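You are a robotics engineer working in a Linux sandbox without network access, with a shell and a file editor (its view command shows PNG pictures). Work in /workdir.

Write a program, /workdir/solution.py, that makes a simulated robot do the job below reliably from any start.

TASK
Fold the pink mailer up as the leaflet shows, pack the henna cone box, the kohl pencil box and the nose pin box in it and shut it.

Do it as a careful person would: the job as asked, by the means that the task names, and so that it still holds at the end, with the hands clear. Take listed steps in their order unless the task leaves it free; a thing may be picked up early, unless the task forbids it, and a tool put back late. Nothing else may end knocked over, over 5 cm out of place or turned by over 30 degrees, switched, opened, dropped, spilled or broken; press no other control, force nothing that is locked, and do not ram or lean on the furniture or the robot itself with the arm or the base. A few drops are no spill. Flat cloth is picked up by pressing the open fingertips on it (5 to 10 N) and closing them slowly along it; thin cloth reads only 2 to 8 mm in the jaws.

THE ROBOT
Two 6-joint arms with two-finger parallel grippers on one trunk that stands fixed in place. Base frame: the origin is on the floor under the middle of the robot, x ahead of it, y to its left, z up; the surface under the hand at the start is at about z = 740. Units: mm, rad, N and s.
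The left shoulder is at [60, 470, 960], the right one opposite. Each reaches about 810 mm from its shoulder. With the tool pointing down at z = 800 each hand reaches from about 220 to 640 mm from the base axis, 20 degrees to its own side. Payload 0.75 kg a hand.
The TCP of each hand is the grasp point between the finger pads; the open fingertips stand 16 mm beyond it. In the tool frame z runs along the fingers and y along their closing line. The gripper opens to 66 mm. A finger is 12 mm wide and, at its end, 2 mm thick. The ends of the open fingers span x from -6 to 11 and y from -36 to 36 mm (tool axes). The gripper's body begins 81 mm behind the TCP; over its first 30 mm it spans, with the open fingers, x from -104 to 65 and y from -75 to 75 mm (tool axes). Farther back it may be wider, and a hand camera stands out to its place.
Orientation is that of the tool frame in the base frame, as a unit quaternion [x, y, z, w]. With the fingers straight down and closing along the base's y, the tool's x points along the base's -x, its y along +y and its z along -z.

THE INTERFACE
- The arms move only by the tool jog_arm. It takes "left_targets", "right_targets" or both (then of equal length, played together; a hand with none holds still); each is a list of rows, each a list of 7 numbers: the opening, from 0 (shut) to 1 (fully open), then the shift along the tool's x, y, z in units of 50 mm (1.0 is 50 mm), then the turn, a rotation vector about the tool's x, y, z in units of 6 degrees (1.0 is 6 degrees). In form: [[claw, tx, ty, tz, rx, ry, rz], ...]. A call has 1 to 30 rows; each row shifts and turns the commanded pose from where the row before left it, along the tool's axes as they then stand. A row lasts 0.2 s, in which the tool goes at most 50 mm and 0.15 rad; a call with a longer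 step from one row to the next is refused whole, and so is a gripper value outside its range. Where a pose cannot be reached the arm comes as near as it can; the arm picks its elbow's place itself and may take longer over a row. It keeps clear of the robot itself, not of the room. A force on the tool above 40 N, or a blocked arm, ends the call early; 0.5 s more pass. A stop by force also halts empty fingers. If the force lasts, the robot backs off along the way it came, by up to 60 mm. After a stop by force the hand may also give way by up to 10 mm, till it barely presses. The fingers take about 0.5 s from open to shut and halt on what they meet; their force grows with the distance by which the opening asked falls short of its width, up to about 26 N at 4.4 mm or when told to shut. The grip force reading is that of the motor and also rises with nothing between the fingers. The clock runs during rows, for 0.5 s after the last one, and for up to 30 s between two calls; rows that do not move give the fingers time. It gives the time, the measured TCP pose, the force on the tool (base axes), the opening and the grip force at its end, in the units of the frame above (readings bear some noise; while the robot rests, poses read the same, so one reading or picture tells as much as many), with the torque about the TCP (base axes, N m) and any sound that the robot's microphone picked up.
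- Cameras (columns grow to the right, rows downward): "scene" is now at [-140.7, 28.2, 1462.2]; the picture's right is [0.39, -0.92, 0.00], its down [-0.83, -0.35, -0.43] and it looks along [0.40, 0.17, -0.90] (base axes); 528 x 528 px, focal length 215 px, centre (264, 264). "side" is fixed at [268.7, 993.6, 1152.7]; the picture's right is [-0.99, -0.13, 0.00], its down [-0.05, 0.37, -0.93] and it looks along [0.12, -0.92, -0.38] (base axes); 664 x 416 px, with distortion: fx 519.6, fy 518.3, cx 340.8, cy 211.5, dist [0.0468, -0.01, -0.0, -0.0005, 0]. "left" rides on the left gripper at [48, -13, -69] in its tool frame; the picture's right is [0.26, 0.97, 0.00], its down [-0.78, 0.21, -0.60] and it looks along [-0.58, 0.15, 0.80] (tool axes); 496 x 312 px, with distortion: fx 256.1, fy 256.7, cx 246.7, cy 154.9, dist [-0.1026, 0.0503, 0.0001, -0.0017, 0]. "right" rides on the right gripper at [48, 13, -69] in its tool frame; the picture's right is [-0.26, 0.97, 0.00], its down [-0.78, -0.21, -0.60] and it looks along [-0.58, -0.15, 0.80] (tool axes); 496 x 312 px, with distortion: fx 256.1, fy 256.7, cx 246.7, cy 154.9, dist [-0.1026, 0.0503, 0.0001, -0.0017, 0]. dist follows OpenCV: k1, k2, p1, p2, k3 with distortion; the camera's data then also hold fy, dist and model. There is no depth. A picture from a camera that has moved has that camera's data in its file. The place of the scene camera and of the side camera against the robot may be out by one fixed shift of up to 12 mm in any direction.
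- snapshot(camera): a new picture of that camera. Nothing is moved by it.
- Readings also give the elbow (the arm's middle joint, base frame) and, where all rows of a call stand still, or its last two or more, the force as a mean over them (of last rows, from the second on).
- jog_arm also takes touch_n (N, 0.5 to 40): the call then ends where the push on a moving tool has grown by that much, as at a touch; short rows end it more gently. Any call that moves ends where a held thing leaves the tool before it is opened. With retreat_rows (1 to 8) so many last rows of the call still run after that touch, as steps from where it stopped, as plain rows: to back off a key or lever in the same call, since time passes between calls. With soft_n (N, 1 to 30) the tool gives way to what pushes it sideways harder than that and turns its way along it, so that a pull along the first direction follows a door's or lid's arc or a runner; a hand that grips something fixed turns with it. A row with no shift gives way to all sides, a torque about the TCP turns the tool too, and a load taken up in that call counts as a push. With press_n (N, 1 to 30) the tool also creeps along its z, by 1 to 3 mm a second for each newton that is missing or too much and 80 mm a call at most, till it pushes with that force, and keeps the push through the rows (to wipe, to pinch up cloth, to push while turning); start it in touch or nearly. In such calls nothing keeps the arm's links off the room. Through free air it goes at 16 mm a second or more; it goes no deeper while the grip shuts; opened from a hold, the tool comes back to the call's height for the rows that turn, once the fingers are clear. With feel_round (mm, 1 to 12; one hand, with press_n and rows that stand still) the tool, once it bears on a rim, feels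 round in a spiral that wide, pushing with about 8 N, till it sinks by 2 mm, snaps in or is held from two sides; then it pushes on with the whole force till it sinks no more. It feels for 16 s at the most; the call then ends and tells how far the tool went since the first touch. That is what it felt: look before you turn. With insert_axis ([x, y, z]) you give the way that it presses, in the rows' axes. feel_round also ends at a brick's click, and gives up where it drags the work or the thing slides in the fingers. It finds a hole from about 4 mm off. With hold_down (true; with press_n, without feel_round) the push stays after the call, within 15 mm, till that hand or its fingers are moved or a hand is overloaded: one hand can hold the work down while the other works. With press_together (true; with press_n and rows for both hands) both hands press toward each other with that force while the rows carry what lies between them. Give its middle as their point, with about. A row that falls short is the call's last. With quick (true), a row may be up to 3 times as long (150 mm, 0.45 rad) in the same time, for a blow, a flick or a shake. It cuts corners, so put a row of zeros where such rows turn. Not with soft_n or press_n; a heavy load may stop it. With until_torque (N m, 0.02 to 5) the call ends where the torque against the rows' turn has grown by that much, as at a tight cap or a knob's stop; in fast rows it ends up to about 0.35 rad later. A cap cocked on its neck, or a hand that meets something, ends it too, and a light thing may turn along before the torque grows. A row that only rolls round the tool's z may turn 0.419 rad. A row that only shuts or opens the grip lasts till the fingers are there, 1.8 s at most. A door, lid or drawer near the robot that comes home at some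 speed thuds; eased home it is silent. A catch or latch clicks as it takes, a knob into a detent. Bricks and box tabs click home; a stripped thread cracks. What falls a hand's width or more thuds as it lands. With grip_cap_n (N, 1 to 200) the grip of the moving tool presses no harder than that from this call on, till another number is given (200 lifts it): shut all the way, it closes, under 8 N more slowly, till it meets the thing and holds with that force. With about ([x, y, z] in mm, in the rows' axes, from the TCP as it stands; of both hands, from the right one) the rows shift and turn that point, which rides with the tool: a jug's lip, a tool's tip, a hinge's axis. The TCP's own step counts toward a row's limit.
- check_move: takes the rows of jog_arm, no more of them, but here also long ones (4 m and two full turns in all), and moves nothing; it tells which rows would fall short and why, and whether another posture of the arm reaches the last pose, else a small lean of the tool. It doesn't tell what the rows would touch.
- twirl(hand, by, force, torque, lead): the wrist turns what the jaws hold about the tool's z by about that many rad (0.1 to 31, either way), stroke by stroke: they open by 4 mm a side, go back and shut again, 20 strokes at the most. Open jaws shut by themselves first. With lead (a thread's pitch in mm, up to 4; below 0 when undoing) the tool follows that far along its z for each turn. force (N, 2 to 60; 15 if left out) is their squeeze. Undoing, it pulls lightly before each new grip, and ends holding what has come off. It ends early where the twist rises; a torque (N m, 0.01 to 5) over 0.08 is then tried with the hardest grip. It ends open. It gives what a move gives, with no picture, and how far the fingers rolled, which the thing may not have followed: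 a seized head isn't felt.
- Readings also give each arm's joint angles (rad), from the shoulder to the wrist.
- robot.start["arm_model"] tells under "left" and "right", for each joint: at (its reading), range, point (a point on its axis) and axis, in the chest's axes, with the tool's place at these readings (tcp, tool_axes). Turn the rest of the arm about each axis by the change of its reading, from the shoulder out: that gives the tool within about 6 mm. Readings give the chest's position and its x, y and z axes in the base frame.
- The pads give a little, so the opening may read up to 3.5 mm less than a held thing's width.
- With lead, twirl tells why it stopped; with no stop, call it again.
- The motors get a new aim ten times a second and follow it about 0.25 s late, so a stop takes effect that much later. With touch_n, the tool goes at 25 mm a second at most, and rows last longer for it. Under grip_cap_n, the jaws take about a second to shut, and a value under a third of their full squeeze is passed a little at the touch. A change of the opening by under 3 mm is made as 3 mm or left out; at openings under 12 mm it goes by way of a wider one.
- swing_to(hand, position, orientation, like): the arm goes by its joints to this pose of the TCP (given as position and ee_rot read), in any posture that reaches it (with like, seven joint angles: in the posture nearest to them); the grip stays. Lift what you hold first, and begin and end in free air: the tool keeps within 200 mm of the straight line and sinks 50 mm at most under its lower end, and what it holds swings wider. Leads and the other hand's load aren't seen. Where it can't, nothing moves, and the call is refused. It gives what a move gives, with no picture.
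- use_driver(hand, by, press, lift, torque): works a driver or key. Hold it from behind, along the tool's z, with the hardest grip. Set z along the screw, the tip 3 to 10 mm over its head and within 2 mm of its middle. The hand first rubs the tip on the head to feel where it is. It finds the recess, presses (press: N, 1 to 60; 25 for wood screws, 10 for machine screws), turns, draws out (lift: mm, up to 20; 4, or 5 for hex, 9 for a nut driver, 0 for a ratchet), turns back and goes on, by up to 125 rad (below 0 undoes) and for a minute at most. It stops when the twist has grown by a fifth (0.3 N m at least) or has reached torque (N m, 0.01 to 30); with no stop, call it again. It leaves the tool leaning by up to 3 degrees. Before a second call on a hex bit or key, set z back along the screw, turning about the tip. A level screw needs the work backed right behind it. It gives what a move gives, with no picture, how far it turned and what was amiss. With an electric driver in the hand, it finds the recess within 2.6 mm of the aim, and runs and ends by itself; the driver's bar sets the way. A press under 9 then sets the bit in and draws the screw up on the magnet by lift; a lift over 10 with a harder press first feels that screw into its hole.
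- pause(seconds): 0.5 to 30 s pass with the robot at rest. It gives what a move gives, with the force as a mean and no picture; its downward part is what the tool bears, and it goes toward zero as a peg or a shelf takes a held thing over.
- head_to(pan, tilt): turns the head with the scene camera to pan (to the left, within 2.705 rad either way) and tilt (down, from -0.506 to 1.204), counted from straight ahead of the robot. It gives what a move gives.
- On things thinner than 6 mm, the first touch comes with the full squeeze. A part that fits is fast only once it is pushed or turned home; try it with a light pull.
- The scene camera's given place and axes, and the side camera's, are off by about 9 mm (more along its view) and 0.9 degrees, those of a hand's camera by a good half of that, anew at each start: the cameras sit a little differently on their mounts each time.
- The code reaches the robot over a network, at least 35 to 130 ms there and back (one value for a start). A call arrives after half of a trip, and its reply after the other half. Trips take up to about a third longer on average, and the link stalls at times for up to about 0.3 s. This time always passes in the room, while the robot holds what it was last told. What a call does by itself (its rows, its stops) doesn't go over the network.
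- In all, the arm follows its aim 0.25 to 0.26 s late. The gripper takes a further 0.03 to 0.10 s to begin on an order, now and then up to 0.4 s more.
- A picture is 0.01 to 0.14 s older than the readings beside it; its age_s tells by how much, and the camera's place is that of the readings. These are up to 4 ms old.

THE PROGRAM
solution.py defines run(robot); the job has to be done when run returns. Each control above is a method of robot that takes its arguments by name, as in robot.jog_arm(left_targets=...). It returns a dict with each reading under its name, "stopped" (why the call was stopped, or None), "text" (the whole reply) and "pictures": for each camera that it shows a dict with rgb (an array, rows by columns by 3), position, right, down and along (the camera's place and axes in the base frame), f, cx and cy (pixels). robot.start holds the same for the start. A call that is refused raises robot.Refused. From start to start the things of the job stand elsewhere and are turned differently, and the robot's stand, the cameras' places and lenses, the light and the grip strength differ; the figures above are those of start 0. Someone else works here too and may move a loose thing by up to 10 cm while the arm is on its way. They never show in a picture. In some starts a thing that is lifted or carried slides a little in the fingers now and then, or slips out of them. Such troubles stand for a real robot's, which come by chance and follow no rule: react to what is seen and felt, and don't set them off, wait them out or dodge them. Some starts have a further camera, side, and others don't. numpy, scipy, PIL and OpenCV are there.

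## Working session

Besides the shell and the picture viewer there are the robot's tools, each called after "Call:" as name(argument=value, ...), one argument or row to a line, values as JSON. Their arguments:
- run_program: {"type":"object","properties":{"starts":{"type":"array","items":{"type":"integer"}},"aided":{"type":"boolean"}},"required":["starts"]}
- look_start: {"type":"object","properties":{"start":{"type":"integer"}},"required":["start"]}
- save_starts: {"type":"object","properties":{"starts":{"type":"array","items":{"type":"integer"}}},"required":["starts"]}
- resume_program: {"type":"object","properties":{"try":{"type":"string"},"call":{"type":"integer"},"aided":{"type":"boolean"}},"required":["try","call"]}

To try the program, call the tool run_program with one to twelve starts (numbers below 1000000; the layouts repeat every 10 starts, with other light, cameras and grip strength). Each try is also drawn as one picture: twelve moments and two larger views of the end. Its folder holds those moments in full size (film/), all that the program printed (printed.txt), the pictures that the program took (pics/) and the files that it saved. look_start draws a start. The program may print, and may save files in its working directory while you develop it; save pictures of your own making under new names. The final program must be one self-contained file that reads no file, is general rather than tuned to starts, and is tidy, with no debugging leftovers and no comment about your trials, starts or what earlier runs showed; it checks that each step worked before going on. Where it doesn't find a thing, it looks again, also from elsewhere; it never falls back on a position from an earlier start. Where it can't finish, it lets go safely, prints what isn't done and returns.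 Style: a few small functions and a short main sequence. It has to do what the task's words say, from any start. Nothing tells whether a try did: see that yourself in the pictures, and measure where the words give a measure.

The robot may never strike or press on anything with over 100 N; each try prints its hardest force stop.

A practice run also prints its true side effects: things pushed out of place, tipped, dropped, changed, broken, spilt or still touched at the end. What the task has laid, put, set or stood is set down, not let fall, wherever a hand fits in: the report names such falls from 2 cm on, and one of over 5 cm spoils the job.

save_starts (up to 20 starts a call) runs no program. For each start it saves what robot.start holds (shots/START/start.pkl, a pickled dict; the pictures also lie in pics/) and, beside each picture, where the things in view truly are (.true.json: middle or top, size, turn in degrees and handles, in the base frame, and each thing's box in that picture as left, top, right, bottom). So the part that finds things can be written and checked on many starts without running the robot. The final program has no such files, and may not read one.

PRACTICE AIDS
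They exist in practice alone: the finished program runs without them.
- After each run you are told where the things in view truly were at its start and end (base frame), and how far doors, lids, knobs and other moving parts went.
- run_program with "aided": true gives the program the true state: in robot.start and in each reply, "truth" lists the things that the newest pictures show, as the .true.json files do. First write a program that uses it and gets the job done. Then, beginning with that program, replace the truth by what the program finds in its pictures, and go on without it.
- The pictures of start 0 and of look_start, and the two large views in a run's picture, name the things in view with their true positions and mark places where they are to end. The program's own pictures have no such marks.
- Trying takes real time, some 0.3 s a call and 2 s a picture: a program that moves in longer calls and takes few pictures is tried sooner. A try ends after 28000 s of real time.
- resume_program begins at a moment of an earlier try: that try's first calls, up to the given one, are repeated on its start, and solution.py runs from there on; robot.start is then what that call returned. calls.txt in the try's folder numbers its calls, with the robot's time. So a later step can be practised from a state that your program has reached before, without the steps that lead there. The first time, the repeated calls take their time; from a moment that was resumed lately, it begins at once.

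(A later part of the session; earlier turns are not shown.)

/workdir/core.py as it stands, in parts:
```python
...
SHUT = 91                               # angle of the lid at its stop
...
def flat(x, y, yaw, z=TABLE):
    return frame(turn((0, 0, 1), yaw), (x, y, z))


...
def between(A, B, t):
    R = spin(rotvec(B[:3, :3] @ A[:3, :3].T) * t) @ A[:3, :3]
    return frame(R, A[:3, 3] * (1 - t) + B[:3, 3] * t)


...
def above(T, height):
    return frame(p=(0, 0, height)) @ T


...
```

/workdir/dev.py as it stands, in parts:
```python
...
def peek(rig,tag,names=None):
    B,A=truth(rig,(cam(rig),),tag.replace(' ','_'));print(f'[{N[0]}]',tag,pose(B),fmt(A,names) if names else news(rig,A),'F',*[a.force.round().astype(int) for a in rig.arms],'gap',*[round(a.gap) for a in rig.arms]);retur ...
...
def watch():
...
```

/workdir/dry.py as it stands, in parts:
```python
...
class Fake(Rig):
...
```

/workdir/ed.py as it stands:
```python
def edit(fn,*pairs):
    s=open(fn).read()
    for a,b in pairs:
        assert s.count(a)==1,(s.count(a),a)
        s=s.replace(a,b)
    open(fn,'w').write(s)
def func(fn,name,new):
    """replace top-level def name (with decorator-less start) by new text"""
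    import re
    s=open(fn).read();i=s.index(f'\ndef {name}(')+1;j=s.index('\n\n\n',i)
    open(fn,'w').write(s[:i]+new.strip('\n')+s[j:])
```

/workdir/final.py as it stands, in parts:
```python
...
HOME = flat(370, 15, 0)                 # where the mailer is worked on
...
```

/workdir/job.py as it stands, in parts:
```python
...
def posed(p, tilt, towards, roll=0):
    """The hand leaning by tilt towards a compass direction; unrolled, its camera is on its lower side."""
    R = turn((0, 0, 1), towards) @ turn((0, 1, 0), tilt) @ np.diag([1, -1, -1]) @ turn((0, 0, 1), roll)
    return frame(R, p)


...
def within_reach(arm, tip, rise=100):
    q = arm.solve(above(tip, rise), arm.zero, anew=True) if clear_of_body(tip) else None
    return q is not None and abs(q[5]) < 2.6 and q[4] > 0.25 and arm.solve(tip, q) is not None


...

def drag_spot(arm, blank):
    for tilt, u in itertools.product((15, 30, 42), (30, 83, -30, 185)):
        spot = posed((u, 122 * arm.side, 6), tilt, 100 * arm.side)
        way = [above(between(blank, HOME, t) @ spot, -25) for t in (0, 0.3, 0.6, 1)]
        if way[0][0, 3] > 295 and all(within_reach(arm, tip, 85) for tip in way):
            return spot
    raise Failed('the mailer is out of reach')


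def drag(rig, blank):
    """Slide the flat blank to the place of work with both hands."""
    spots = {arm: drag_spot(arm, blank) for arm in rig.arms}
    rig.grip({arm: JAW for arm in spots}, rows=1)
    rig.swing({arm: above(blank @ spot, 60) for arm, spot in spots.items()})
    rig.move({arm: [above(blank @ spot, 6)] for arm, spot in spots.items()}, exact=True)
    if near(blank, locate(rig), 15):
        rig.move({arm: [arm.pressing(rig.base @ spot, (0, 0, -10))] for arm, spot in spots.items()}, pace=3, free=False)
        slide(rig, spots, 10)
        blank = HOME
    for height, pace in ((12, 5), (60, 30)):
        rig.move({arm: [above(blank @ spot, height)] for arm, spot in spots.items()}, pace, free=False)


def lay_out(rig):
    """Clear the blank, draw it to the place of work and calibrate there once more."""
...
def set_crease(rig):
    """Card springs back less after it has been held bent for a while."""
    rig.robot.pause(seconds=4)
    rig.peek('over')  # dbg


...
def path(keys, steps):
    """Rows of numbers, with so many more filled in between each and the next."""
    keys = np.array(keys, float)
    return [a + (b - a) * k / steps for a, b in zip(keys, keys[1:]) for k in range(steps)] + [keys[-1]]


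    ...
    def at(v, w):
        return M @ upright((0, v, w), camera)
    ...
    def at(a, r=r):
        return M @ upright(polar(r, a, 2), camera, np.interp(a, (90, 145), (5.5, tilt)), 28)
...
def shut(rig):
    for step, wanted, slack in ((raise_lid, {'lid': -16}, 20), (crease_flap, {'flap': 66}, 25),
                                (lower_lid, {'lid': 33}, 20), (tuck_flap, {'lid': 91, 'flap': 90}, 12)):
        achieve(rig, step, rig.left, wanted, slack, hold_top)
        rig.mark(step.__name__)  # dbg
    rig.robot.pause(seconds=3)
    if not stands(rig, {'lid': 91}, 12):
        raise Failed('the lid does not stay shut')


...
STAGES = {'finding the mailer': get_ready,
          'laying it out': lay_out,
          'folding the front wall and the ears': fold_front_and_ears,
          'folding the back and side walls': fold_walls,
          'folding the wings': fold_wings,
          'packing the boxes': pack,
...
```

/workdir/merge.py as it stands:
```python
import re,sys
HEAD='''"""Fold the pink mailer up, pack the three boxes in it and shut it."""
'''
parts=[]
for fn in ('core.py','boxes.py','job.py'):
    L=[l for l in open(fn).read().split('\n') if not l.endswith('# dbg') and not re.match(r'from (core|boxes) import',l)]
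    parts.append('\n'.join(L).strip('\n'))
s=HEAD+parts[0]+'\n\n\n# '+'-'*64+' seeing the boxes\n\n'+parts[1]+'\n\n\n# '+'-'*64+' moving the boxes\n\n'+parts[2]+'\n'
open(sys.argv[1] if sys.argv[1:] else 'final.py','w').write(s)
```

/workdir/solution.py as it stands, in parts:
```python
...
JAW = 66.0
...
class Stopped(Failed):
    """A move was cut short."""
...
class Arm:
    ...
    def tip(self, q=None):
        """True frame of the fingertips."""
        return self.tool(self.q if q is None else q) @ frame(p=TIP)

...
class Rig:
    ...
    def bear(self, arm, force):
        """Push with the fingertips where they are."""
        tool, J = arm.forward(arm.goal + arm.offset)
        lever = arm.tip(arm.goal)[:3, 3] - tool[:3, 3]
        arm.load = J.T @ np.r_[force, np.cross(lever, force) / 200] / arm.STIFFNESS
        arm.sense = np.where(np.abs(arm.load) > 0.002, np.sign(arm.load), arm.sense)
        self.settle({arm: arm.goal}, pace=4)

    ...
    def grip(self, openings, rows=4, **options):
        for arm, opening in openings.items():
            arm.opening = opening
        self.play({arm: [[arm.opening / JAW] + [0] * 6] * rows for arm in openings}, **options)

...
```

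```bash
cd /workdir && cat > dragchk.py <<'EOF'
from dry import *
import json,glob,collections
r=Fake(HOME);rs=np.random.RandomState(1)
L=[(354,168,19),(310,72,36),(353,43,-31),(340,-124,17),(342,54,15),(317,130,30),(330,42,-4),(291,118,-7),(354,17,-26),(297,85,13)]
def pick(arm,blank,C):
    for tilt,(u,v) in itertools.product((15,30,42),C):
        spot=posed((u,v*arm.side,6),tilt,100*arm.side)
        way=[above(between(blank,HOME,t)@spot,-25) for t in (0,0.3,0.6,1)]
        if way[0][0,3]>295 and all(within_reach(arm,tip,85) for tip in way): return tilt,u
for C in ([(25,122),(88,122),(-25,122),(180,122),(-88,122)],):
    print([[pick(a,flat(*l),C) for a in r.arms] for l in L]);c=collections.Counter();rs=np.random.RandomState(1)
    for l in L:
        for k in range(12):
            a=rs.rand()*7;p=(l[0]+100*np.cos(a),l[1]+100*np.sin(a),l[2]+rs.randn()*10);b=flat(*p)
            for arm in r.arms:
                s=pick(arm,b,C);c[s]+=1
                if s is None: print(arm.name,np.round(p))
    print(c)
EOF
python dragchk.py; grep -h "tuck_flap" runs/087_start5[0-7]/trace.txt | awk '{print}' | grep -n "" | sed -n '20,30p' | cut -c1-150; for d in runs/08[67]_*; do grep "tuck_flap" $d/trace.txt | tail -3 | head -1 | cut -c1-110; done; grep -n "def tuck_flap" -A24 job.py
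```

```text
[[(15, 25), (15, -25)], [(15, 88), (15, 25)], [(15, 25), (15, 25)], [(15, 25), (15, 25)], [(15, 25), (15, 25)], [(15, 88), (15, 25)], [(15, 25), (15, 25)], [(15, 25), (15, 25)], [(15, 25), (15, 25)], [(15, 88), (15, 25)]]
left [214.  43.  37.]
right [405. 177.  55.]
Counter({(15, 25): 153, (15, 88): 32, (15, 180): 25, (15, -25): 12, (15, -88): 10, (30, -88): 3, None: 2, (42, -88): 1, (42, -25): 1, (30, -25): 1})
20:1938.2 shut.tuck_flap:886 l -52 -24 58 F-2,2,4 g62 | -3 -93 71 F1,2,27 g66 |   
21:1940.4 shut.tuck_flap:887 l -53 -24 57 F1,-0,23 g63 | -3 -93 71 F-1,2,28 g66 |   
22:1948.0 shut.tuck_flap:889 l -51 -24 72 F0,1,-3 g62 | -2 -93 72 F0,2,30 g66 |   
23:1949.2 shut.tuck_flap:890 l -48 -24 142 F1,1,-3 g62 | -2 -93 72 F-0,2,29 g66 |   
24:1851.5 shut.tuck_flap:881 l -31 265 223 F1,-0,-4 g59 | -0 -92 71 F1,2,23 g66 |   
25:1854.8 shut.tuck_flap:882 l -17 -24 195 F-6,6,-1 g59 | -0 -92 71 F2,2,24 g66 |   
26:1856.8 shut.tuck_flap:883 l -16 -26 142 F2,-1,2 g59 | -0 -92 71 F1,1,24 g66 |   
27:1858.8 shut.tuck_flap:884 l -18 -24 134 F6,-6,0 g56 | -0 -92 71 F1,3,23 g66 |   
28:1860.1 shut.tuck_flap:884 l -20 -25 128 F4,-5,0 g53 | -0 -92 71 F2,2,23 g66 |   
29:1861.3 shut.tuck_flap:884 l -21 -26 125 F3,-4,0 g50 | -0 -92 71 F2,3,24 g66 |   
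30:1862.5 shut.tuck_flap:884 l -20 -26 120 F2,-5,0 g47 | -0 -92 71 F1,2,23 g66 |   
1937.3 shut.tuck_flap:878 l -52 -24 58 F-1,-2,23 g63 | -2 -93 71 F1,2,25 g66 |   
2289.1 shut.tuck_flap:878 l -54 -24 56 F0,-8,18 g64 | -5 -93 70 F2,4,25 g66 |   
2090.5 shut.tuck_flap:878 l -53 -24 58 F3,-7,18 g63 | -3 -94 70 F3,2,25 g66 |   
2084.1 shut.tuck_flap:878 l -51 -22 56 F1,-6,18 g63 | -1 -96 69 F2,-1,24 g66 |   
2092.8 shut.tuck_flap:878 l -54 -25 58 F5,-14,16 g64 | -3 -93 71 F3,3,24 g66 |   
2283.6 shut.tuck_flap:878 l -51 -24 58 F0,-2,22 g63 | -3 -93 70 F3,3,23 g66 |   
2078.6 shut.tuck_flap:878 l -52 -23 55 F5,-6,16 g64 | -2 -93 71 F2,3,26 g66 |   
2114.2 shut.tuck_flap:887 l -54 -25 57 F4,-9,13 g63 | -2 -92 72 F1,1,26 g66 |   
2133.8 shut.tuck_flap:887 l -52 -25 57 F3,-8,13 g63 | -5 -94 71 F3,2,26 g66 |   
2361.9 shut.tuck_flap:887 l -52 -24 59 F2,-8,12 g63 | -3 -93 71 F3,3,28 g66 |   
1940.4 shut.tuck_flap:887 l -53 -24 57 F1,-0,23 g63 | -3 -93 71 F-1,2,28 g66 |   
1964.5 shut.tuck_flap:887 l -52 -24 57 F5,-6,19 g63 | -1 -92 71 F2,3,23 g66 |   
2002.9 shut.tuck_flap:887 l -53 -25 59 F4,-7,18 g63 | -2 -94 70 F3,4,26 g66 |   
1932.5 shut.tuck_flap:887 l -53 -26 58 F2,-4,16 g62 | -6 -93 70 F2,2,25 g66 |   
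1981.7 shut.tuck_flap:887 l -54 -25 58 F1,-2,12 g63 | -1 -96 67 F1,0,21 g66 |   
2133.9 shut.tuck_flap:887 l -53 -24 57 F0,-4,18 g63 | -1 -93 70 F1,2,25 g66 |   
2102.1 shut.tuck_flap:887 l -54 -25 57 F8,-10,17 g63 | -4 -93 71 F1,2,28 g66 |   
1915.4 shut.tuck_flap:887 l -52 -25 58 F1,-3,16 g62 | -1 -93 70 F4,2,25 g66 |   
873:def tuck_flap(rig, arm):
874-    """With one finger on the lid, bend the flap under with the other, lead it behind the front wall and press."""
875-    def at(lid, flap=0):
876-        angles = {'back': 90, 'lid': lid, 'flap': flap}
877-        rear = carry(folded('lid', angles), (196.2, -25, -0.5))
878-        front = carry(folded('flap', angles), (262.2, -25, 0)) if flap else rear - (61, 0, 12)
879-        tip = hand((rear + front) / 2, np.cross((0, 1, 0), rear - front), (0, 1, 0)) @ frame(turn((0, -1, 0), 22))
880-        return rig.base @ tip @ frame(p=(0, 0, -1)), np.linalg.norm(rear - front)
881-    keys = [at(*key) for key in path([(37, 62), (42, 80), (45, 96), (46, 110), (54, 111), (62, 111), (71, 108)], 2)]
882-    rig.grip({arm: keys[0][1]}, rows=1)
883-    rig.swing({arm: above(keys[0][0], 55)})
884-    rig.move({arm: keys[:1]}, pace=10)
885-    for k in range(1, len(keys), 4): rig.push(arm, keys[k:k + 4], pace=4, stride=1); rig.peek(f'flap{k}', names='lid flap')  # dbg
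886-    keys = keys[:1]  # dbg
887-    rig.push(arm, keys[1:] + [at(a) for a in (72, 80, 86, 90, 92)], pace=4, stride=1)
888-    rig.bear(arm, (0, 0, -18))
889-    set_crease(rig)
890-    rig.move({arm: [at(80)]}, pace=5, free=False)
891-    rig.move({arm: [above(at(80)[0], 70)]})
892-
893-
894-def shut(rig):
895-    for step, wanted, slack in ((raise_lid, {'lid': -16}, 20), (crease_flap, {'flap': 66}, 25),
896-                                (lower_lid, {'lid': 33}, 20), (tuck_flap, {'lid': 91, 'flap': 90}, 12)):
897-        achieve(rig, step, rig.left, wanted, slack, hold_top)
```

```bash
cd /workdir && sed -n 250,292p job.py && cat > e91.py <<'EOF'
from ed import edit
edit('job.py',
("""def drag_spot(arm, blank):
    for tilt, u in itertools.product((15, 30, 42), (30, 83, -30, 185)):
""","""def drag_spot(arm, blank):
    \"\"\"A spot on this arm's side of the blank, well away from the slits in which a fingertip could catch.\"\"\"
    for tilt, u in itertools.product((15, 30, 42), (25, 88, -25, 180, -88)):
"""),
("""    rig.grip({arm: JAW for arm in spots}, rows=1)
""","""    rig.grip({arm: 0 for arm in spots}, rows=1)
"""),
("""for arm, spot in spots.items()}, pace, free=False)

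""","""for arm, spot in spots.items()}, pace, free=False)
    rig.grip({arm: JAW for arm in spots}, rows=1)

"""),
("""    rig.bear(arm, (0, 0, -18))
    set_crease(rig)
""","""    rig.bear(arm, (0, 0, -18))
    if arm.tip()[2, 3] > at(84)[0][2, 3]:
        raise Stopped('the lid does not go home')
    set_crease(rig)
"""),
("{'lid': 91, 'flap': 90}","{'lid': SHUT, 'flap': 90}"),("{'lid': 91}","{'lid': SHUT}"))
EOF
python e91.py && python merge.py solution.py && awk 'length>120 {print FILENAME": "FNR": "length}' solution.py; python dry.py tuck; grep -h "drag" runs/087_start57/trace.txt | cut -c1-140; grep -c "drag.slide" runs/08[67]_*/trace.txt
```

```text
        lack = {arm: (HOME @ spot - arm.tip())[:3, 3] * (1, 1, 0) for arm, spot in spots.items()}
        rig.move({arm: [frame(p=lack[arm]) @ arm.tip(arm.goal)] for arm in spots}, pace=4, free=False)
    rig.base = HOME


def drag_spot(arm, blank):
    for tilt, u in itertools.product((15, 30, 42), (30, 83, -30, 185)):
        spot = posed((u, 122 * arm.side, 6), tilt, 100 * arm.side)
        way = [above(between(blank, HOME, t) @ spot, -25) for t in (0, 0.3, 0.6, 1)]
        if way[0][0, 3] > 295 and all(within_reach(arm, tip, 85) for tip in way):
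            return spot
    raise Failed('the mailer is out of reach')


def drag(rig, blank):
    """Slide the flat blank to the place of work with both hands."""
    spots = {arm: drag_spot(arm, blank) for arm in rig.arms}
    rig.grip({arm: JAW for arm in spots}, rows=1)
    rig.swing({arm: above(blank @ spot, 60) for arm, spot in spots.items()})
    rig.move({arm: [above(blank @ spot, 6)] for arm, spot in spots.items()}, exact=True)
    if near(blank, locate(rig), 15):
        rig.move({arm: [arm.pressing(rig.base @ spot, (0, 0, -10))] for arm, spot in spots.items()}, pace=3, free=False)
        slide(rig, spots, 10)
        blank = HOME
    for height, pace in ((12, 5), (60, 30)):
        rig.move({arm: [above(blank @ spot, height)] for arm, spot in spots.items()}, pace, free=False)


def lay_out(rig):
    """Clear the blank, draw it to the place of work and calibrate there once more."""
    for _ in range(9):
        if not (rig.places and all(room(name, box, rig.base) > 0 for name, (_, box) in rig.places.items())):
            clear_way(rig)
        elif not near(rig.base, HOME, 9):
            drag(rig, rig.base)
        elif len(rig.surveys) == 1:
            survey(rig)
        else:
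            return
        park(rig)
        locate(rig)
    raise Failed('the mailer could not be drawn to the place of work')

tuck_flap
169.8 lay_out.drag:266 lr 21 170 221 F-3,3,-0 g66 | 84 -367 221 F4,2,-0 g66 |   
172.4 lay_out.drag:267 lr 29 123 65 F0,-1,3 g66 | 29 -121 66 F-2,-4,1 g66 |   
173.5 lay_out.drag:268 lr 30 121 12 F1,-1,2 g66 | 29 -123 11 F1,2,2 g66 |   
174.3 lay_out.drag:268 r 31 122 11 F1,-1,2 g66 | 29 -123 10 F-2,-6,1 g66 |   
175.2 lay_out.drag:268 r 31 122 11 F1,-1,2 g66 | 28 -123 9 F3,6,-2 g66 |   
179.4 lay_out.drag:270 lr 28 124 4 F1,1,7 g66 | 29 -124 5 F-1,-4,16 g66 |   
184.4 drag.slide:246 lr 107 37 2 F-6,7,11 g66 | 134 -213 6 F-2,-2,0 g66 |   
186.1 drag.slide:250 lr 108 36 3 F-8,11,14 g66 | 136 -213 5 F-9,-9,15 g65 |   
186.9 drag.slide:250 lr 109 31 2 F-4,7,11 g66 | 137 -211 5 F-10,-11,16 g65 |   
188.9 lay_out.drag:274 lr 30 122 18 F3,-3,-3 g66 | 30 -124 16 F3,4,-3 g66 |   
190.0 lay_out.drag:274 lr 30 122 65 F-1,0,-2 g66 | 31 -123 67 F-1,-1,-3 g66 |   
194.5 lay_out.drag:266 lr -40 254 221 F3,-2,-0 g66 | -11 -286 221 F4,2,1 g66 |   
197.1 lay_out.drag:267 lr 30 121 66 F-3,2,1 g66 | 30 -121 66 F-3,-4,2 g66 |   
198.2 lay_out.drag:268 lr 28 122 12 F0,-1,2 g66 | 27 -124 11 F1,1,2 g66 |   
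199.1 lay_out.drag:268 lr 29 123 10 F1,-0,2 g66 | 30 -121 10 F-3,-3,2 g66 |   
199.9 lay_out.drag:268 lr 30 122 12 F-0,0,-3 g66 | 28 -123 9 F4,4,-3 g66 |   
203.8 lay_out.drag:270 lr 27 123 3 F-1,1,10 g66 | 27 -125 4 F1,-2,14 g66 |   
206.5 drag.slide:246 lr 36 114 2 F-6,7,11 g66 | 43 -132 4 F-9,-2,10 g66 |   
207.7 drag.slide:250 lr 40 111 2 F-5,8,12 g66 | 50 -135 4 F-10,-4,13 g66 |   
209.0 drag.slide:250 lr 40 108 3 F4,-1,2 g66 | 52 -135 4 F-10,-5,14 g66 |   
211.0 lay_out.drag:274 lr 31 123 16 F3,-3,-2 g66 | 28 -124 16 F2,2,-3 g66 |   
212.1 lay_out.drag:274 lr 31 124 65 F-1,1,-2 g66 | 30 -122 66 F-0,-1,-3 g66 |   
runs/086_start40/trace.txt:6
runs/086_start41/trace.txt:3
runs/086_start43/trace.txt:6
runs/086_start44/trace.txt:3
runs/086_start45/trace.txt:6
runs/086_start46/trace.txt:3
runs/086_start47/trace.txt:6
runs/086_start48/trace.txt:6
runs/086_start49/trace.txt:3
runs/086_start52/trace.txt:6
runs/087_start44/trace.txt:3
runs/087_start45/trace.txt:3
runs/087_start48/trace.txt:6
runs/087_start50/trace.txt:6
runs/087_start51/trace.txt:3
runs/087_start53/trace.txt:6
runs/087_start54/trace.txt:3
runs/087_start55/trace.txt:3
runs/087_start56/trace.txt:3
runs/087_start57/trace.txt:6
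runs/087_start58/trace.txt:6
runs/087_start59/trace.txt:3
```

```bash
cd /workdir && cp solution.py sol_091.py && cat > solution.py <<'EOF'
import sys; sys.path.insert(0,'/workdir')
import dev, job
def run(robot):
    dev.watch()
    for k in list(job.STAGES)[2:]: del job.STAGES[k]
    drag=job.drag
    def d(rig,b):
        rig.peek('before');drag(rig,b);rig.peek('after')
    job.drag=d
    job.run(robot)
EOF
```

```text
(no output)
```

Call:
run_program(
  starts=[62,57,50,61,45,53],
  aided=true,
)

```text
start 62: the program ran to its end; ended at 259 s after 180 calls; force stops 0; side effects: none; picture: runs/089_start62/film.png
truly, at the start (base frame, mm): pink mailer middle [353.0, 43.0, 741.0], turned -121.0 degrees; henna cone box middle [608.0, 468.0, 749.0], turned -180.0 degrees; pink mailer inside top [356.0, 41.0, 743.0], turned -121.0 degrees; kohl pencil box middle [442.0, -181.0, 751.0], turned 23.0 degrees; nose pin box middle [610.0, -107.0, 751.0], turned -59.0 degrees; pink mailer left front ear middle [339.0, 190.0, 741.0], turned to -0.0 degrees (shut 90.0, open 0.0); pink mailer front wall middle [277.0, 87.0, 741.0], turned to 0.0 degrees (shut 90.0, open 0.0); pink mailer left outer wall middle [419.0, 155.0, 741.0], turned to -0.0 degrees (shut 90.0, open 0.0); pink mailer right back ear middle [366.0, -105.0, 741.0], turned to -0.0 degrees (shut 90.0, open 0.0); pink mailer right outer wall middle [287.0, -69.0, 741.0], turned to -0.0 degrees (shut 90.0, open 0.0); pink mailer left wall top middle [437.0, 185.0, 741.0], turned to 0.0 degrees (shut 90.0, open 0.0); pink mailer right wall top middle [269.0, -99.0, 741.0], turned to -0.0 degrees (shut 90.0, open 0.0); pink mailer right inner wall middle [251.0, -129.0, 741.0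], turned to -0.0 degrees (shut 90.0, open 0.0); pink mailer left inner wall middle [454.0, 214.0, 741.0], turned to 0.0 degrees (shut 90.0, open 0.0); pink mailer right lid wing middle [447.0, -141.0, 741.0], turned to -0.0 degrees (shut 90.0, open 0.0); pink mailer back wall middle [429.0, -2.0, 741.0], turned to -0.0 degrees (shut 90.0, open 0.0)
truly, at the end (base frame, mm): pink mailer middle [377.0, 18.0, 742.0], turned -93.0 degrees; henna cone box middle [608.0, 468.0, 749.0], turned -180.0 degrees; pink mailer inside top [381.0, 18.0, 743.0], turned -93.0 degrees; kohl pencil box middle [324.0, -338.0, 748.0], turned 89.0 degrees; nose pin box middle [563.0, -262.0, 749.0], turned -179.0 degrees; pink mailer right inner wall middle [368.0, -181.0, 742.0], turned to -0.0 degrees (shut 90.0, open 0.0); pink mailer left inner wall middle [386.0, 217.0, 742.0], turned to -0.0 degrees (shut 90.0, open 0.0); scrap tray middle [423.0, -320.0, 751.0], turned -90.0 degrees; pink mailer left wall top middle [384.0, 182.0, 742.0], turned to 0.1 degrees (shut 90.0, open 0.0); pink mailer right wall top middle [370.0, -147.0, 742.0], turned to 0.2 degrees (shut 90.0, open 0.0); pink mailer left outer wall middle [383.0, 148.0, 742.0], turned to 0.0 degrees (shut 90.0, open 0.0); pink mailer right outer wall middle [371.0, -112.0, 742.0], turned to -0.0 degrees (shut 90.0, open 0.0); pink mailer left front ear middle [296.0, 141.0, 742.0], turned to 0.0 degrees (shut 90.0, open 0.0); pink mailer right front ear middle [285.0, -98.0, 742.0], turned to 0.0 degrees (shut 90.0, open 0.0); pink mailer right back ear middle [458.0, -106.0, 742.0], turned to 0.0 degrees (shut 90.0, open 0.0); pink mailer left back ear middle [469.0, 134.0, 742.0], turned to 0.0 degrees (shut 90.0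, open 0.0)
truly, parts that move: pink mailer left front ear turns from 90 (shut) to 0 (open) degrees: -0 at the start, -0 to -0 on the way, 0 at the end; pink mailer front wall turns from 90 (shut) to 0 (open) degrees: 0 at the start, 0 to 0 on the way, 0 at the end; pink mailer left outer wall turns from 90 (shut) to 0 (open) degrees: -0 at the start, -0 to -0 on the way, 0 at the end; pink mailer right back ear turns from 90 (shut) to 0 (open) degrees: -0 at the start, -0 to -0 on the way, 0 at the end; pink mailer right outer wall turns from 90 (shut) to 0 (open) degrees: -0 at the start, -0 to -0 on the way, -0 at the end; pink mailer left wall top turns from 90 (shut) to 0 (open) degrees: 0 at the start, 0 to 0.1 on the way, 0.1 at the end; pink mailer right wall top turns from 90 (shut) to 0 (open) degrees: -0 at the start, -0 to 0.2 on the way, 0.2 at the end; pink mailer right inner wall turns from 90 (shut) to 0 (open) degrees: -0 at the start, -0 to -0 on the way, -0 at the end
The mailer is folded, packed and shut.

start 57: the program ran to its end; ended at 296 s after 215 calls; force stops 0; side effects: none; picture: runs/089_start57/film.png
truly, at the start (base frame, mm): pink mailer middle [291.0, 118.0, 741.0], turned -97.0 degrees; henna cone box middle [363.0, 471.0, 749.0], turned -127.0 degrees; pink mailer inside top [295.0, 117.0, 743.0], turned -97.0 degrees; kohl pencil box middle [346.0, -159.0, 748.0], turned -115.0 degrees; nose pin box middle [580.0, -182.0, 749.0], turned -66.0 degrees; pink mailer left back ear middle [392.0, 226.0, 741.0], turned to 0.0 degrees (shut 90.0, open 0.0); pink mailer left wall top middle [311.0, 281.0, 741.0], turned to 0.0 degrees (shut 90.0, open 0.0); pink mailer left inner wall middle [315.0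, 315.0, 741.0], turned to 0.0 degrees (shut 90.0, open 0.0); pink mailer left outer wall middle [307.0, 247.0, 741.0], turned to -0.0 degrees (shut 90.0, open 0.0); pink mailer left lid wing middle [478.0, 206.0, 741.0], turned to 0.0 degrees (shut 90.0, open 0.0); pink mailer right outer wall middle [275.0, -11.0, 741.0], turned to -0.0 degrees (shut 90.0, open 0.0); pink mailer right wall top middle [271.0, -46.0, 741.0], turned to 0.0 degrees (shut 90.0, open 0.0); pink mailer right inner wall middle [267.0, -80.0, 741.0], turned to 0.0 degrees (shut 90.0, open 0.0); pink mailer right back ear middle [363.0, -12.0, 741.0], turned to 0.0 degrees (shut 90.0, open 0.0); pink mailer back wall middle [379.0, 107.0, 741.0], turned to -0.0 degrees (shut 90.0, open 0.0); pink mailer left front ear middle [220.0, 247.0, 741.0], turned to -0.0 degrees (shut 90.0, open 0.0)
truly, at the end (base frame, mm): pink mailer middle [372.0, 18.0, 742.0], turned -90.0 degrees; henna cone box middle [363.0, 471.0, 749.0], turned -127.0 degrees; pink mailer inside top [376.0, 18.0, 743.0], turned -90.0 degrees; kohl pencil box middle [540.0, -267.0, 748.0], turned 180.0 degrees; nose pin box middle [407.0, -445.0, 749.0], turned -180.0 degrees; scrap tray middle [373.0, -320.0, 751.0], turned -90.0 degrees; pink mailer left inner wall middle [371.0, 217.0, 742.0], turned to -0.0 degrees (shut 90.0, open 0.0); pink mailer right inner wall middle [372.0, -181.0, 742.0], turned to -0.0 degrees (shut 90.0, open 0.0); pink mailer left wall top middle [371.0, 183.0, 742.0], turned to 0.1 degrees (shut 90.0, open 0.0); pink mailer right wall top middle [372.0, -147.0, 742.0], turned to 0.1 degrees (shut 90.0, open 0.0); pink mailer left outer wall middle [371.0, 148.0, 742.0], turned to -0.0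 degrees (shut 90.0, open 0.0); pink mailer right outer wall middle [372.0, -112.0, 741.0], turned to -0.0 degrees (shut 90.0, open 0.0); pink mailer left front ear middle [285.0, 138.0, 742.0], turned to 0.0 degrees (shut 90.0, open 0.0); pink mailer right front ear middle [286.0, -102.0, 742.0], turned to 0.0 degrees (shut 90.0, open 0.0); pierced copper dome middle [493.0, -350.0, 769.0], turned 90.0 degrees; pink mailer left back ear middle [458.0, 138.0, 742.0], turned to 0.1 degrees (shut 90.0, open 0.0)
truly, parts that move: pink mailer left back ear turns from 90 (shut) to 0 (open) degrees: 0 at the start, 0 to 0.1 on the way, 0.1 at the end; pink mailer left wall top turns from 90 (shut) to 0 (open) degrees: 0 at the start, 0 to 0.1 on the way, 0.1 at the end; pink mailer left inner wall turns from 90 (shut) to 0 (open) degrees: 0 at the start, 0 to 0 on the way, -0 at the end; pink mailer left outer wall turns from 90 (shut) to 0 (open) degrees: -0 at the start, -0 to -0 on the way, -0 at the end; pink mailer left lid wing turns from 90 (shut) to 0 (open) degrees: 0 at the start, 0 to 0 on the way, 0 at the end; pink mailer right outer wall turns from 90 (shut) to 0 (open) degrees: -0 at the start, -0 to -0 on the way, -0 at the end; pink mailer right wall top turns from 90 (shut) to 0 (open) degrees: 0 at the start, 0 to 0.1 on the way, 0.1 at the end; pink mailer right inner wall turns from 90 (shut) to 0 (open) degrees: 0 at the start, 0 to 0 on the way, -0 at the end
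The mailer is folded, packed and shut.

start 50: the program ran to its end; ended at 275 s after 194 calls; force stops 0; side effects: none; picture: runs/089_start50/film.png
truly, at the start (base frame, mm): pink mailer middle [354.0, 168.0, 741.0], turned -71.0 degrees; henna cone box middle [319.0, 473.0, 749.0], turned 151.0 degrees; pink mailer inside top [357.0, 169.0, 743.0], turned -71.0 degrees; kohl pencil box middle [429.0, -138.0, 748.0], turned -61.0 degrees; nose pin box middle [543.0, -104.0, 749.0], turned -55.0 degrees; pink mailer right inner wall middle [417.0, -21.0, 741.0], turned to 0.0 degrees (shut 90.0, open 0.0); pink mailer right wall top middle [406.0, 12.0, 741.0], turned to 0.0 degrees (shut 90.0, open 0.0); pink mailer right front ear middle [310.0, 27.0, 741.0], turned to -0.0 degrees (shut 90.0, open 0.0); pink mailer right outer wall middle [395.0, 45.0, 741.0], turned to -0.0 degrees (shut 90.0, open 0.0); pink mailer right back ear middle [474.0, 82.0, 741.0], turned to 0.0 degrees (shut 90.0, open 0.0); pink mailer left back ear middle [397.0, 309.0, 741.0], turned to 0.0 degrees (shut 90.0, open 0.0); pink mailer front wall middle [270.0, 140.0, 741.0], turned to 0.0 degrees (shut 90.0, open 0.0); pink mailer left lid wing middle [484.0, 328.0, 741.0], turned to 0.0 degrees (shut 90.0, open 0.0); pink mailer left wall top middle [301.0, 324.0, 741.0], turned to 0.0 degrees (shut 90.0, open 0.0); pink mailer left outer wall middle [312.0, 291.0, 741.0], turned to -0.0 degrees (shut 90.0, open 0.0); pink mailer left inner wall middle [290.0, 357.0, 741.0], turned to 0.0 degrees (shut 90.0, open 0.0)
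truly, at the end (base frame, mm): pink mailer middle [374.0, 20.0, 742.0], turned -89.0 degrees; henna cone box middle [319.0, 473.0, 749.0], turned 151.0 degrees; pink mailer inside top [378.0, 20.0, 743.0], turned -89.0 degrees; kohl pencil box middle [545.0, -263.0, 748.0], turned -180.0 degrees; nose pin box middle [274.0, -294.0, 749.0], turned -179.0 degrees; scrap tray middle [373.0, -320.0, 751.0], turned -90.0 degrees; pink mailer left inner wall middle [372.0, 219.0, 742.0], turned to 0.2 degrees (shut 90.0, open 0.0); pink mailer right inner wall middle [375.0, -179.0, 742.0], turned to 0.0 degrees (shut 90.0, open 0.0); pink mailer left wall top middle [372.0, 185.0, 742.0], turned to 0.4 degrees (shut 90.0, open 0.0); pink mailer right wall top middle [375.0, -145.0, 742.0], turned to 0.3 degrees (shut 90.0, open 0.0); pink mailer left outer wall middle [372.0, 150.0, 742.0], turned to 0.0 degrees (shut 90.0, open 0.0); pink mailer right outer wall middle [375.0, -110.0, 742.0], turned to -0.0 degrees (shut 90.0, open 0.0); pink mailer left front ear middle [286.0, 139.0, 742.0], turned to 0.0 degrees (shut 90.0, open 0.0); pink mailer right front ear middle [288.0, -100.0, 742.0], turned to 0.0 degrees (shut 90.0, open 0.0); pierced copper dome middle [493.0, -350.0, 769.0], turned 90.0 degrees; pink mailer left back ear middle [459.0, 141.0, 742.0], turned to 0.1 degrees (shut 90.0, open 0.0)
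truly, parts that move: pink mailer right inner wall turns from 90 (shut) to 0 (open) degrees: 0 at the start, 0 to 0 on the way, 0 at the end; pink mailer right wall top turns from 90 (shut) to 0 (open) degrees: 0 at the start, 0 to 0.3 on the way, 0.3 at the end; pink mailer right front ear turns from 90 (shut) to 0 (open) degrees: -0 at the start, -0 to -0 on the way, 0 at the end; pink mailer right outer wall turns from 90 (shut) to 0 (open) degrees: -0 at the start, -0 to -0 on the way, -0 at the end; pink mailer right back ear turns from 90 (shut) to 0 (open) degrees: 0 at the start, 0 to 0 on the way, 0 at the end; pink mailer left back ear turns from 90 (shut) to 0 (open) degrees: 0 at the start, 0 to 0.1 on the way, 0.1 at the end; pink mailer front wall turns from 90 (shut) to 0 (open) degrees: 0 at the start, 0 to 0 on the way, 0 at the end; pink mailer left lid wing turns from 90 (shut) to 0 (open) degrees: 0 at the start, 0 to 0 on the way, 0 at the end
The mailer is folded, packed and shut.

start 61: the program ran to its end; ended at 249 s after 175 calls; force stops 0; side effects: none; picture: runs/089_start61/film.png
truly, at the start (base frame, mm): pink mailer middle [310.0, 72.0, 741.0], turned -54.0 degrees; henna cone box middle [597.0, 389.0, 749.0], turned 56.0 degrees; pink mailer inside top [313.0, 75.0, 743.0], turned -54.0 degrees; kohl pencil box middle [447.0, -253.0, 748.0], turned 32.0 degrees; nose pin box middle [592.0, -83.0, 749.0], turned -147.0 degrees; pink mailer right front ear middle [310.0, -76.0, 741.0], turned to -0.0 degrees (shut 90.0, open 0.0); pink mailer front wall middle [239.0, 21.0, 741.0], turned to 0.0 degrees (shut 90.0, open 0.0); pink mailer right outer wall middle [386.0, -32.0, 741.0], turned to -0.0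 degrees (shut 90.0, open 0.0); pink mailer right wall top middle [407.0, -61.0, 741.0], turned to 0.0 degrees (shut 90.0, open 0.0); pink mailer right inner wall middle [427.0, -88.0, 741.0], turned to 0.0 degrees (shut 90.0, open 0.0); pink mailer right back ear middle [450.0, 27.0, 741.0], turned to 0.0 degrees (shut 90.0, open 0.0); pink mailer back wall middle [381.0, 125.0, 741.0], turned to -0.0 degrees (shut 90.0, open 0.0); pink mailer left front ear middle [169.0, 118.0, 741.0], turned to -0.0 degrees (shut 90.0, open 0.0); pink mailer left back ear middle [309.0, 220.0, 741.0], turned to 0.0 degrees (shut 90.0, open 0.0); pink mailer left outer wall middle [233.0, 177.0, 741.0], turned to -0.0 degrees (shut 90.0, open 0.0); pink mailer left wall top middle [212.0, 205.0, 741.0], turned to 0.0 degrees (shut 90.0, open 0.0)
truly, at the end (base frame, mm): pink mailer middle [372.0, 17.0, 742.0], turned -88.0 degrees; henna cone box middle [597.0, 389.0, 749.0], turned 56.0 degrees; pink mailer inside top [376.0, 18.0, 743.0], turned -88.0 degrees; kohl pencil box middle [272.0, -324.0, 748.0], turned 90.0 degrees; nose pin box middle [555.0, -264.0, 749.0], turned -180.0 degrees; pink mailer left inner wall middle [366.0, 216.0, 742.0], turned to 0.0 degrees (shut 90.0, open 0.0); pink mailer right inner wall middle [379.0, -182.0, 742.0], turned to -0.0 degrees (shut 90.0, open 0.0); pink mailer left wall top middle [367.0, 182.0, 742.0], turned to 0.0 degrees (shut 90.0, open 0.0); pink mailer right wall top middle [378.0, -147.0, 742.0], turned to 0.1 degrees (shut 90.0, open 0.0); pink mailer left outer wall middle [368.0, 147.0, 742.0], turned to 0.0 degrees (shut 90.0, open 0.0); pink mailer right outer wall middle [376.0, -113.0, 742.0], turned to 0.0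 degrees (shut 90.0, open 0.0); pink mailer right front ear middle [289.0, -105.0, 742.0], turned to 0.0 degrees (shut 90.0, open 0.0); pink mailer left front ear middle [282.0, 135.0, 742.0], turned to 0.0 degrees (shut 90.0, open 0.0); scrap tray middle [373.0, -420.0, 751.0], turned -90.0 degrees; pink mailer left back ear middle [455.0, 140.0, 742.0], turned to -0.0 degrees (shut 90.0, open 0.0); pink mailer right back ear middle [463.0, -100.0, 742.0], turned to 0.0 degrees (shut 90.0, open 0.0)
truly, parts that move: pink mailer right front ear turns from 90 (shut) to 0 (open) degrees: -0 at the start, -0 to -0 on the way, 0 at the end; pink mailer front wall turns from 90 (shut) to 0 (open) degrees: 0 at the start, 0 to 0 on the way, 0 at the end; pink mailer right outer wall turns from 90 (shut) to 0 (open) degrees: -0 at the start, -0 to -0 on the way, 0 at the end; pink mailer right wall top turns from 90 (shut) to 0 (open) degrees: 0 at the start, 0 to 0.1 on the way, 0.1 at the end; pink mailer right inner wall turns from 90 (shut) to 0 (open) degrees: 0 at the start, 0 to 0 on the way, -0 at the end; pink mailer right back ear turns from 90 (shut) to 0 (open) degrees: 0 at the start, 0 to 0 on the way, 0 at the end; pink mailer back wall turns from 90 (shut) to 0 (open) degrees: -0 at the start, -0 to -0 on the way, -0 at the end; pink mailer left front ear turns from 90 (shut) to 0 (open) degrees: -0 at the start, -0 to -0 on the way, 0 at the end
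The mailer is folded, packed and shut.

start 45: the program ran to its end; ended at 287 s after 201 calls; force stops 0; side effects: none; picture: runs/089_start45/film.png
truly, at the start (base frame, mm): pink mailer middle [317.0, 130.0, 741.0], turned -60.0 degrees; henna cone box middle [349.0, 485.0, 749.0], turned 52.0 degrees; pink mailer inside top [320.0, 132.0, 743.0], turned -60.0 degrees; kohl pencil box middle [323.0, -151.0, 748.0], turned 146.0 degrees; nose pin box middle [515.0, -154.0, 749.0], turned -10.0 degrees; pink mailer right front ear middle [302.0, -17.0, 741.0], turned to -0.0 degrees (shut 90.0, open 0.0); pink mailer right outer wall middle [382.0, 17.0, 741.0], turned to -0.0 degrees (shut 90.0, open 0.0); pink mailer right wall top middle [399.0, -13.0, 741.0], turned to 0.0 degrees (shut 90.0, open 0.0); pink mailer right inner wall middle [416.0, -43.0, 741.0], turned to 0.0 degrees (shut 90.0, open 0.0); pink mailer left lid wing middle [414.0, 312.0, 741.0], turned to 0.0 degrees (shut 90.0, open 0.0); pink mailer front wall middle [241.0, 86.0, 741.0], turned to 0.0 degrees (shut 90.0, open 0.0); pink mailer left back ear middle [332.0, 277.0, 741.0], turned to 0.0 degrees (shut 90.0, open 0.0); pink mailer tuck flap middle [540.0, 258.0, 741.0], turned to -0.0 degrees (shut 90.0, open 0.0); pink mailer lid middle [468.0, 217.0, 741.0], turned to -0.0 degrees (shut 90.0, open 0.0); pink mailer right back ear middle [452.0, 69.0, 741.0], turned to 0.0 degrees (shut 90.0, open 0.0); pink mailer back wall middle [393.0, 174.0, 741.0], turned to -0.0 degrees (shut 90.0, open 0.0)
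truly, at the end (base frame, mm): pink mailer middle [372.0, 14.0, 742.0], turned -91.0 degrees; henna cone box middle [349.0, 485.0, 749.0], turned 52.0 degrees; pink mailer inside top [376.0, 14.0, 743.0], turned -91.0 degrees; kohl pencil box middle [268.0, -326.0, 748.0], turned 90.0 degrees; nose pin box middle [517.0, -268.0, 749.0], turned 176.0 degrees; scrap tray middle [373.0, -320.0, 751.0], turned -90.0 degrees; pink mailer left inner wall middle [376.0, 214.0, 742.0], turned to 0.0 degrees (shut 90.0, open 0.0); pink mailer right inner wall middle [369.0, -185.0, 742.0], turned to 0.0 degrees (shut 90.0, open 0.0); pink mailer left wall top middle [375.0, 179.0, 742.0], turned to 0.2 degrees (shut 90.0, open 0.0); pink mailer right wall top middle [369.0, -150.0, 742.0], turned to 0.2 degrees (shut 90.0, open 0.0); pink mailer left outer wall middle [374.0, 144.0, 741.0], turned to -0.0 degrees (shut 90.0, open 0.0); pink mailer right outer wall middle [370.0, -115.0, 741.0], turned to -0.0 degrees (shut 90.0, open 0.0); pink mailer left front ear middle [288.0, 136.0, 742.0], turned to 0.0 degrees (shut 90.0, open 0.0); pink mailer right front ear middle [284.0, -104.0, 742.0], turned to 0.0 degrees (shut 90.0, open 0.0); pierced copper dome middle [493.0, -350.0, 769.0], turned 90.0 degrees; pink mailer left back ear middle [461.0, 133.0, 742.0], turned to 0.0 degrees (shut 90.0, open 0.0)
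truly, parts that move: pink mailer right front ear turns from 90 (shut) to 0 (open) degrees: -0 at the start, -0 to -0 on the way, 0 at the end; pink mailer right outer wall turns from 90 (shut) to 0 (open) degrees: -0 at the start, -0 to -0 on the way, -0 at the end; pink mailer right wall top turns from 90 (shut) to 0 (open) degrees: 0 at the start, 0 to 0.2 on the way, 0.2 at the end; pink mailer right inner wall turns from 90 (shut) to 0 (open) degrees: 0 at the start, 0 to 0 on the way, 0 at the end; pink mailer left lid wing turns from 90 (shut) to 0 (open) degrees: 0 at the start, 0 to 0.1 on the way, 0.1 at the end; pink mailer front wall turns from 90 (shut) to 0 (open) degrees: 0 at the start, 0 to 0 on the way, 0 at the end; pink mailer left back ear turns from 90 (shut) to 0 (open) degrees: 0 at the start, 0 to 0 on the way, 0 at the end; pink mailer tuck flap turns from 90 (shut) to 0 (open) degrees: -0 at the start, -0 to -0 on the way, -0 at the end
The mailer is folded, packed and shut.

start 53: the program ran to its end; ended at 262 s after 190 calls; force stops 0; side effects: none; picture: runs/089_start53/film.png
truly, at the start (base frame, mm): pink mailer middle [340.0, -124.0, 741.0], turned -73.0 degrees; henna cone box middle [592.0, 347.0, 749.0], turned 103.0 degrees; pink mailer inside top [344.0, -123.0, 743.0], turned -73.0 degrees; kohl pencil box middle [602.0, -350.0, 748.0], turned -88.0 degrees; nose pin box middle [503.0, -296.0, 749.0], turned 0.0 degrees; pink mailer right inner wall middle [400.0, -314.0, 741.0], turned to 0.0 degrees (shut 90.0, open 0.0); pink mailer right wall top middle [389.0, -281.0, 741.0], turned to 0.0 degrees (shut 90.0, open 0.0); pink mailer right back ear middle [459.0, -212.0, 741.0], turned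 to 0.0 degrees (shut 90.0, open 0.0); pink mailer right outer wall middle [379.0, -248.0, 741.0], turned to -0.0 degrees (shut 90.0, open 0.0); pink mailer right lid wing middle [540.0, -177.0, 741.0], turned to 0.0 degrees (shut 90.0, open 0.0); scrap tray middle [423.0, -470.0, 751.0], turned -90.0 degrees; pink mailer right front ear middle [293.0, -264.0, 741.0], turned to -0.0 degrees (shut 90.0, open 0.0); pink mailer back wall middle [424.0, -98.0, 741.0], turned to -0.0 degrees (shut 90.0, open 0.0); pierced copper dome middle [543.0, -500.0, 769.0], turned 90.0 degrees; pink mailer left wall top middle [290.0, 33.0, 741.0], turned to 0.0 degrees (shut 90.0, open 0.0); pink mailer left inner wall middle [280.0, 66.0, 741.0], turned to 0.0 degrees (shut 90.0, open 0.0)
truly, at the end (base frame, mm): pink mailer middle [367.0, 16.0, 742.0], turned -90.0 degrees; henna cone box middle [592.0, 347.0, 749.0], turned 103.0 degrees; pink mailer inside top [371.0, 16.0, 743.0], turned -90.0 degrees; kohl pencil box middle [602.0, -350.0, 748.0], turned -88.0 degrees; nose pin box middle [325.0, -414.0, 749.0], turned -5.0 degrees; pink mailer left inner wall middle [368.0, 215.0, 742.0], turned to -0.0 degrees (shut 90.0, open 0.0); pink mailer right inner wall middle [365.0, -183.0, 742.0], turned to -0.0 degrees (shut 90.0, open 0.0); pink mailer left wall top middle [368.0, 181.0, 742.0], turned to 0.2 degrees (shut 90.0, open 0.0); pink mailer right wall top middle [365.0, -149.0, 742.0], turned to 0.1 degrees (shut 90.0, open 0.0); pink mailer left outer wall middle [367.0, 146.0, 742.0], turned to -0.0 degrees (shut 90.0, open 0.0); pink mailer right outer wall middle [366.0, -114.0, 742.0], turned to 0.0 degrees (shut 90.0, open 0.0); pink mailer left front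 ear middle [281.0, 136.0, 742.0], turned to 0.0 degrees (shut 90.0, open 0.0); pink mailer right front ear middle [279.0, -104.0, 742.0], turned to 0.0 degrees (shut 90.0, open 0.0); pink mailer right back ear middle [452.0, -105.0, 742.0], turned to 0.0 degrees (shut 90.0, open 0.0); pink mailer left back ear middle [454.0, 135.0, 742.0], turned to 0.0 degrees (shut 90.0, open 0.0); scrap tray middle [423.0, -470.0, 751.0], turned -90.0 degrees
truly, parts that move: pink mailer right inner wall turns from 90 (shut) to 0 (open) degrees: 0 at the start, 0 to 0 on the way, -0 at the end; pink mailer right wall top turns from 90 (shut) to 0 (open) degrees: 0 at the start, 0 to 0.1 on the way, 0.1 at the end; pink mailer right back ear turns from 90 (shut) to 0 (open) degrees: 0 at the start, 0 to 0 on the way, 0 at the end; pink mailer right outer wall turns from 90 (shut) to 0 (open) degrees: -0 at the start, -0 to -0 on the way, 0 at the end; pink mailer right lid wing turns from 90 (shut) to 0 (open) degrees: 0 at the start, 0 to 0 on the way, 0 at the end; pink mailer right front ear turns from 90 (shut) to 0 (open) degrees: -0 at the start, -0 to -0 on the way, 0 at the end; pink mailer back wall turns from 90 (shut) to 0 (open) degrees: -0 at the start, -0 to -0 on the way, -0 at the end; pink mailer left wall top turns from 90 (shut) to 0 (open) degrees: 0 at the start, 0 to 0.2 on the way, 0.2 at the end
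The mailer is folded, packed and shut.
```

```bash
cd /workdir && for d in runs/089_*; do echo $d; grep -h "before\|after\|lets go\|Stopped" $d/log.txt | cut -c1-110; done; grep -h drag runs/089_start57/trace.txt | cut -c1-120
```

```text
runs/089_start45
[2] before [317.  129.9  29.8]  F [-3  4 -2] [3 2 0] gap 66 66
[3] after [367.6  25.3   0.9]  F [ 0  0 -2] [ 0 -1 -2] gap 66 66
[4] before [367.6  25.3   0.9]  F [ 3 -4  0] [3 4 0] gap 66 66
[5] after [372.3  14.5  -0.9]  F [ 0 -1 -2] [ 0  0 -3] gap 66 66
runs/089_start50
[2] before [353.6 167.9  18.7]  F [-3  3 -1] [-4 -2 -1] gap 66 66
[3] after [370.6  42.7   3.1]  F [ 0  0 -2] [ 1  2 -2] gap 66 66
[4] before [370.6  42.7   3.1]  F [ 4 -4 -1] [ 4  3 -1] gap 66 66
[5] after [373.6  20.3   0.5]  F [ 0  1 -3] [ 0 -1 -3] gap 66 66
runs/089_start53
[2] before [ 339.9 -123.9   17.3]  F [ 4 -4  0] [-4 -3 -1] gap 66 66
[3] after [361.8   5.    1.4]  F [ 1  0 -2] [ 0  1 -3] gap 66 66
[4] before [361.9   5.    1.4]  F [ 3 -4  0] [3 4 0] gap 66 66
[5] after [366.6  15.7  -0.5]  F [-1  1 -3] [-2  0 -2] gap 66 66
runs/089_start57
[2] before [291.  117.9  -7. ]  F [-4  2 -2] [-3 -3 -1] gap 66 66
[3] after [360.9  26.9  -2. ]  F [-1  0 -3] [-1 -1 -3] gap 66 66
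[4] before [361.   26.9  -2. ]  F [ 3 -2  0] [4 3 1] gap 66 66
[5] after [371.6  18.    0.2]  F [-1  0 -3] [-2 -1 -3] gap 66 66
runs/089_start61
[2] before [309.4  72.5  36.2]  F [ 4 -3  1] [5 2 0] gap 66 66
[3] after [372.2  17.3   1.8]  F [ 0  0 -3] [ 1  0 -2] gap 66 66
runs/089_start62
[2] before [354.   37.2 -30.5]  F [ 3 -2  0] [4 4 2] gap 66 66
[3] after [377.1  17.9  -2.5]  F [-1  1 -4] [ 1  0 -4] gap 66 66
186.6 lay_out.drag:268 lr 20 170 221 F-3,1,-1 g0 | 86 -366 221 F-3,-2,-2 g0 |   
189.2 lay_out.drag:269 lr 23 123 66 F1,-1,2 g0 | 25 -123 65 F-3,-5,2 g0 |   
190.2 lay_out.drag:270 lr 24 122 13 F2,-1,2 g0 | 25 -123 11 F1,2,2 g0 |   
191.0 lay_out.drag:270 lr 25 122 11 F-3,3,2 g0 | 26 -120 11 F-2,-5,2 g0 |   
191.8 lay_out.drag:270 lr 27 122 11 F1,-1,-2 g0 | 23 -125 9 F3,5,-2 g0 |   
195.8 lay_out.drag:272 lr 23 125 3 F-0,2,10 g0 | 24 -126 5 F0,-3,14 g0 |   
200.7 drag.slide:247 lr 98 35 2 F-6,8,13 g0 | 130 -213 4 F-2,-2,-1 g0 |   
202.3 drag.slide:251 lr 100 35 2 F-11,15,18 g0 | 133 -212 4 F-8,-11,14 g0 |   
203.2 drag.slide:251 lr 103 31 3 F-7,8,15 g0 | 133 -210 4 F-6,-8,12 g0 |   
205.2 lay_out.drag:276 lr 26 122 18 F4,-3,-3 g0 | 25 -124 16 F3,3,-3 g0 |   
206.2 lay_out.drag:276 lr 26 123 66 F-0,1,-2 g0 | 27 -122 65 F-0,-1,-2 g0 |   
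207.4 lay_out.drag:277 lr 27 123 68 F-1,0,-3 g66 | 26 -122 66 F-1,-1,-3 g66 |   
212.3 lay_out.drag:268 lr -38 260 221 F3,-3,1 g0 | -19 -285 219 F3,3,0 g0 |   
214.7 lay_out.drag:269 lr 24 121 64 F-3,3,2 g0 | 24 -121 67 F-4,-4,1 g0 |   
215.7 lay_out.drag:270 lr 23 121 11 F1,-1,2 g0 | 23 -122 11 F2,1,1 g0 |   
216.6 lay_out.drag:270 lr 24 123 10 F-4,3,1 g0 | 25 -123 11 F-4,-4,2 g0 |   
217.7 lay_out.drag:270 lr 25 121 13 F1,-1,-3 g0 | 25 -124 10 F4,3,-2 g0 |   
221.8 lay_out.drag:272 lr 22 125 2 F-2,-0,10 g0 | 24 -126 4 F-2,-1,15 g0 |   
224.5 drag.slide:247 lr 30 116 3 F-5,8,12 g0 | 34 -131 4 F-7,-2,10 g0 |   
225.5 drag.slide:251 lr 32 112 2 F-6,8,13 g0 | 39 -133 4 F-9,-4,13 g0 |   
226.4 drag.slide:251 lr 32 111 2 F-5,8,12 g0 | 40 -133 4 F-10,-4,12 g0 |   
228.4 lay_out.drag:276 lr 25 125 16 F3,-3,-2 g0 | 23 -124 16 F3,2,-3 g0 |   
229.4 lay_out.drag:276 lr 26 123 65 F-0,0,-2 g0 | 26 -122 66 F0,0,-3 g0 |   
230.6 lay_out.drag:277 lr 26 124 66 F-1,0,-3 g66 | 25 -121 67 F-2,-1,-3 g66 |   
```

```bash
cd /workdir && python merge.py solution.py && cmp solution.py sol_091.py && echo same
```

```text
same
```

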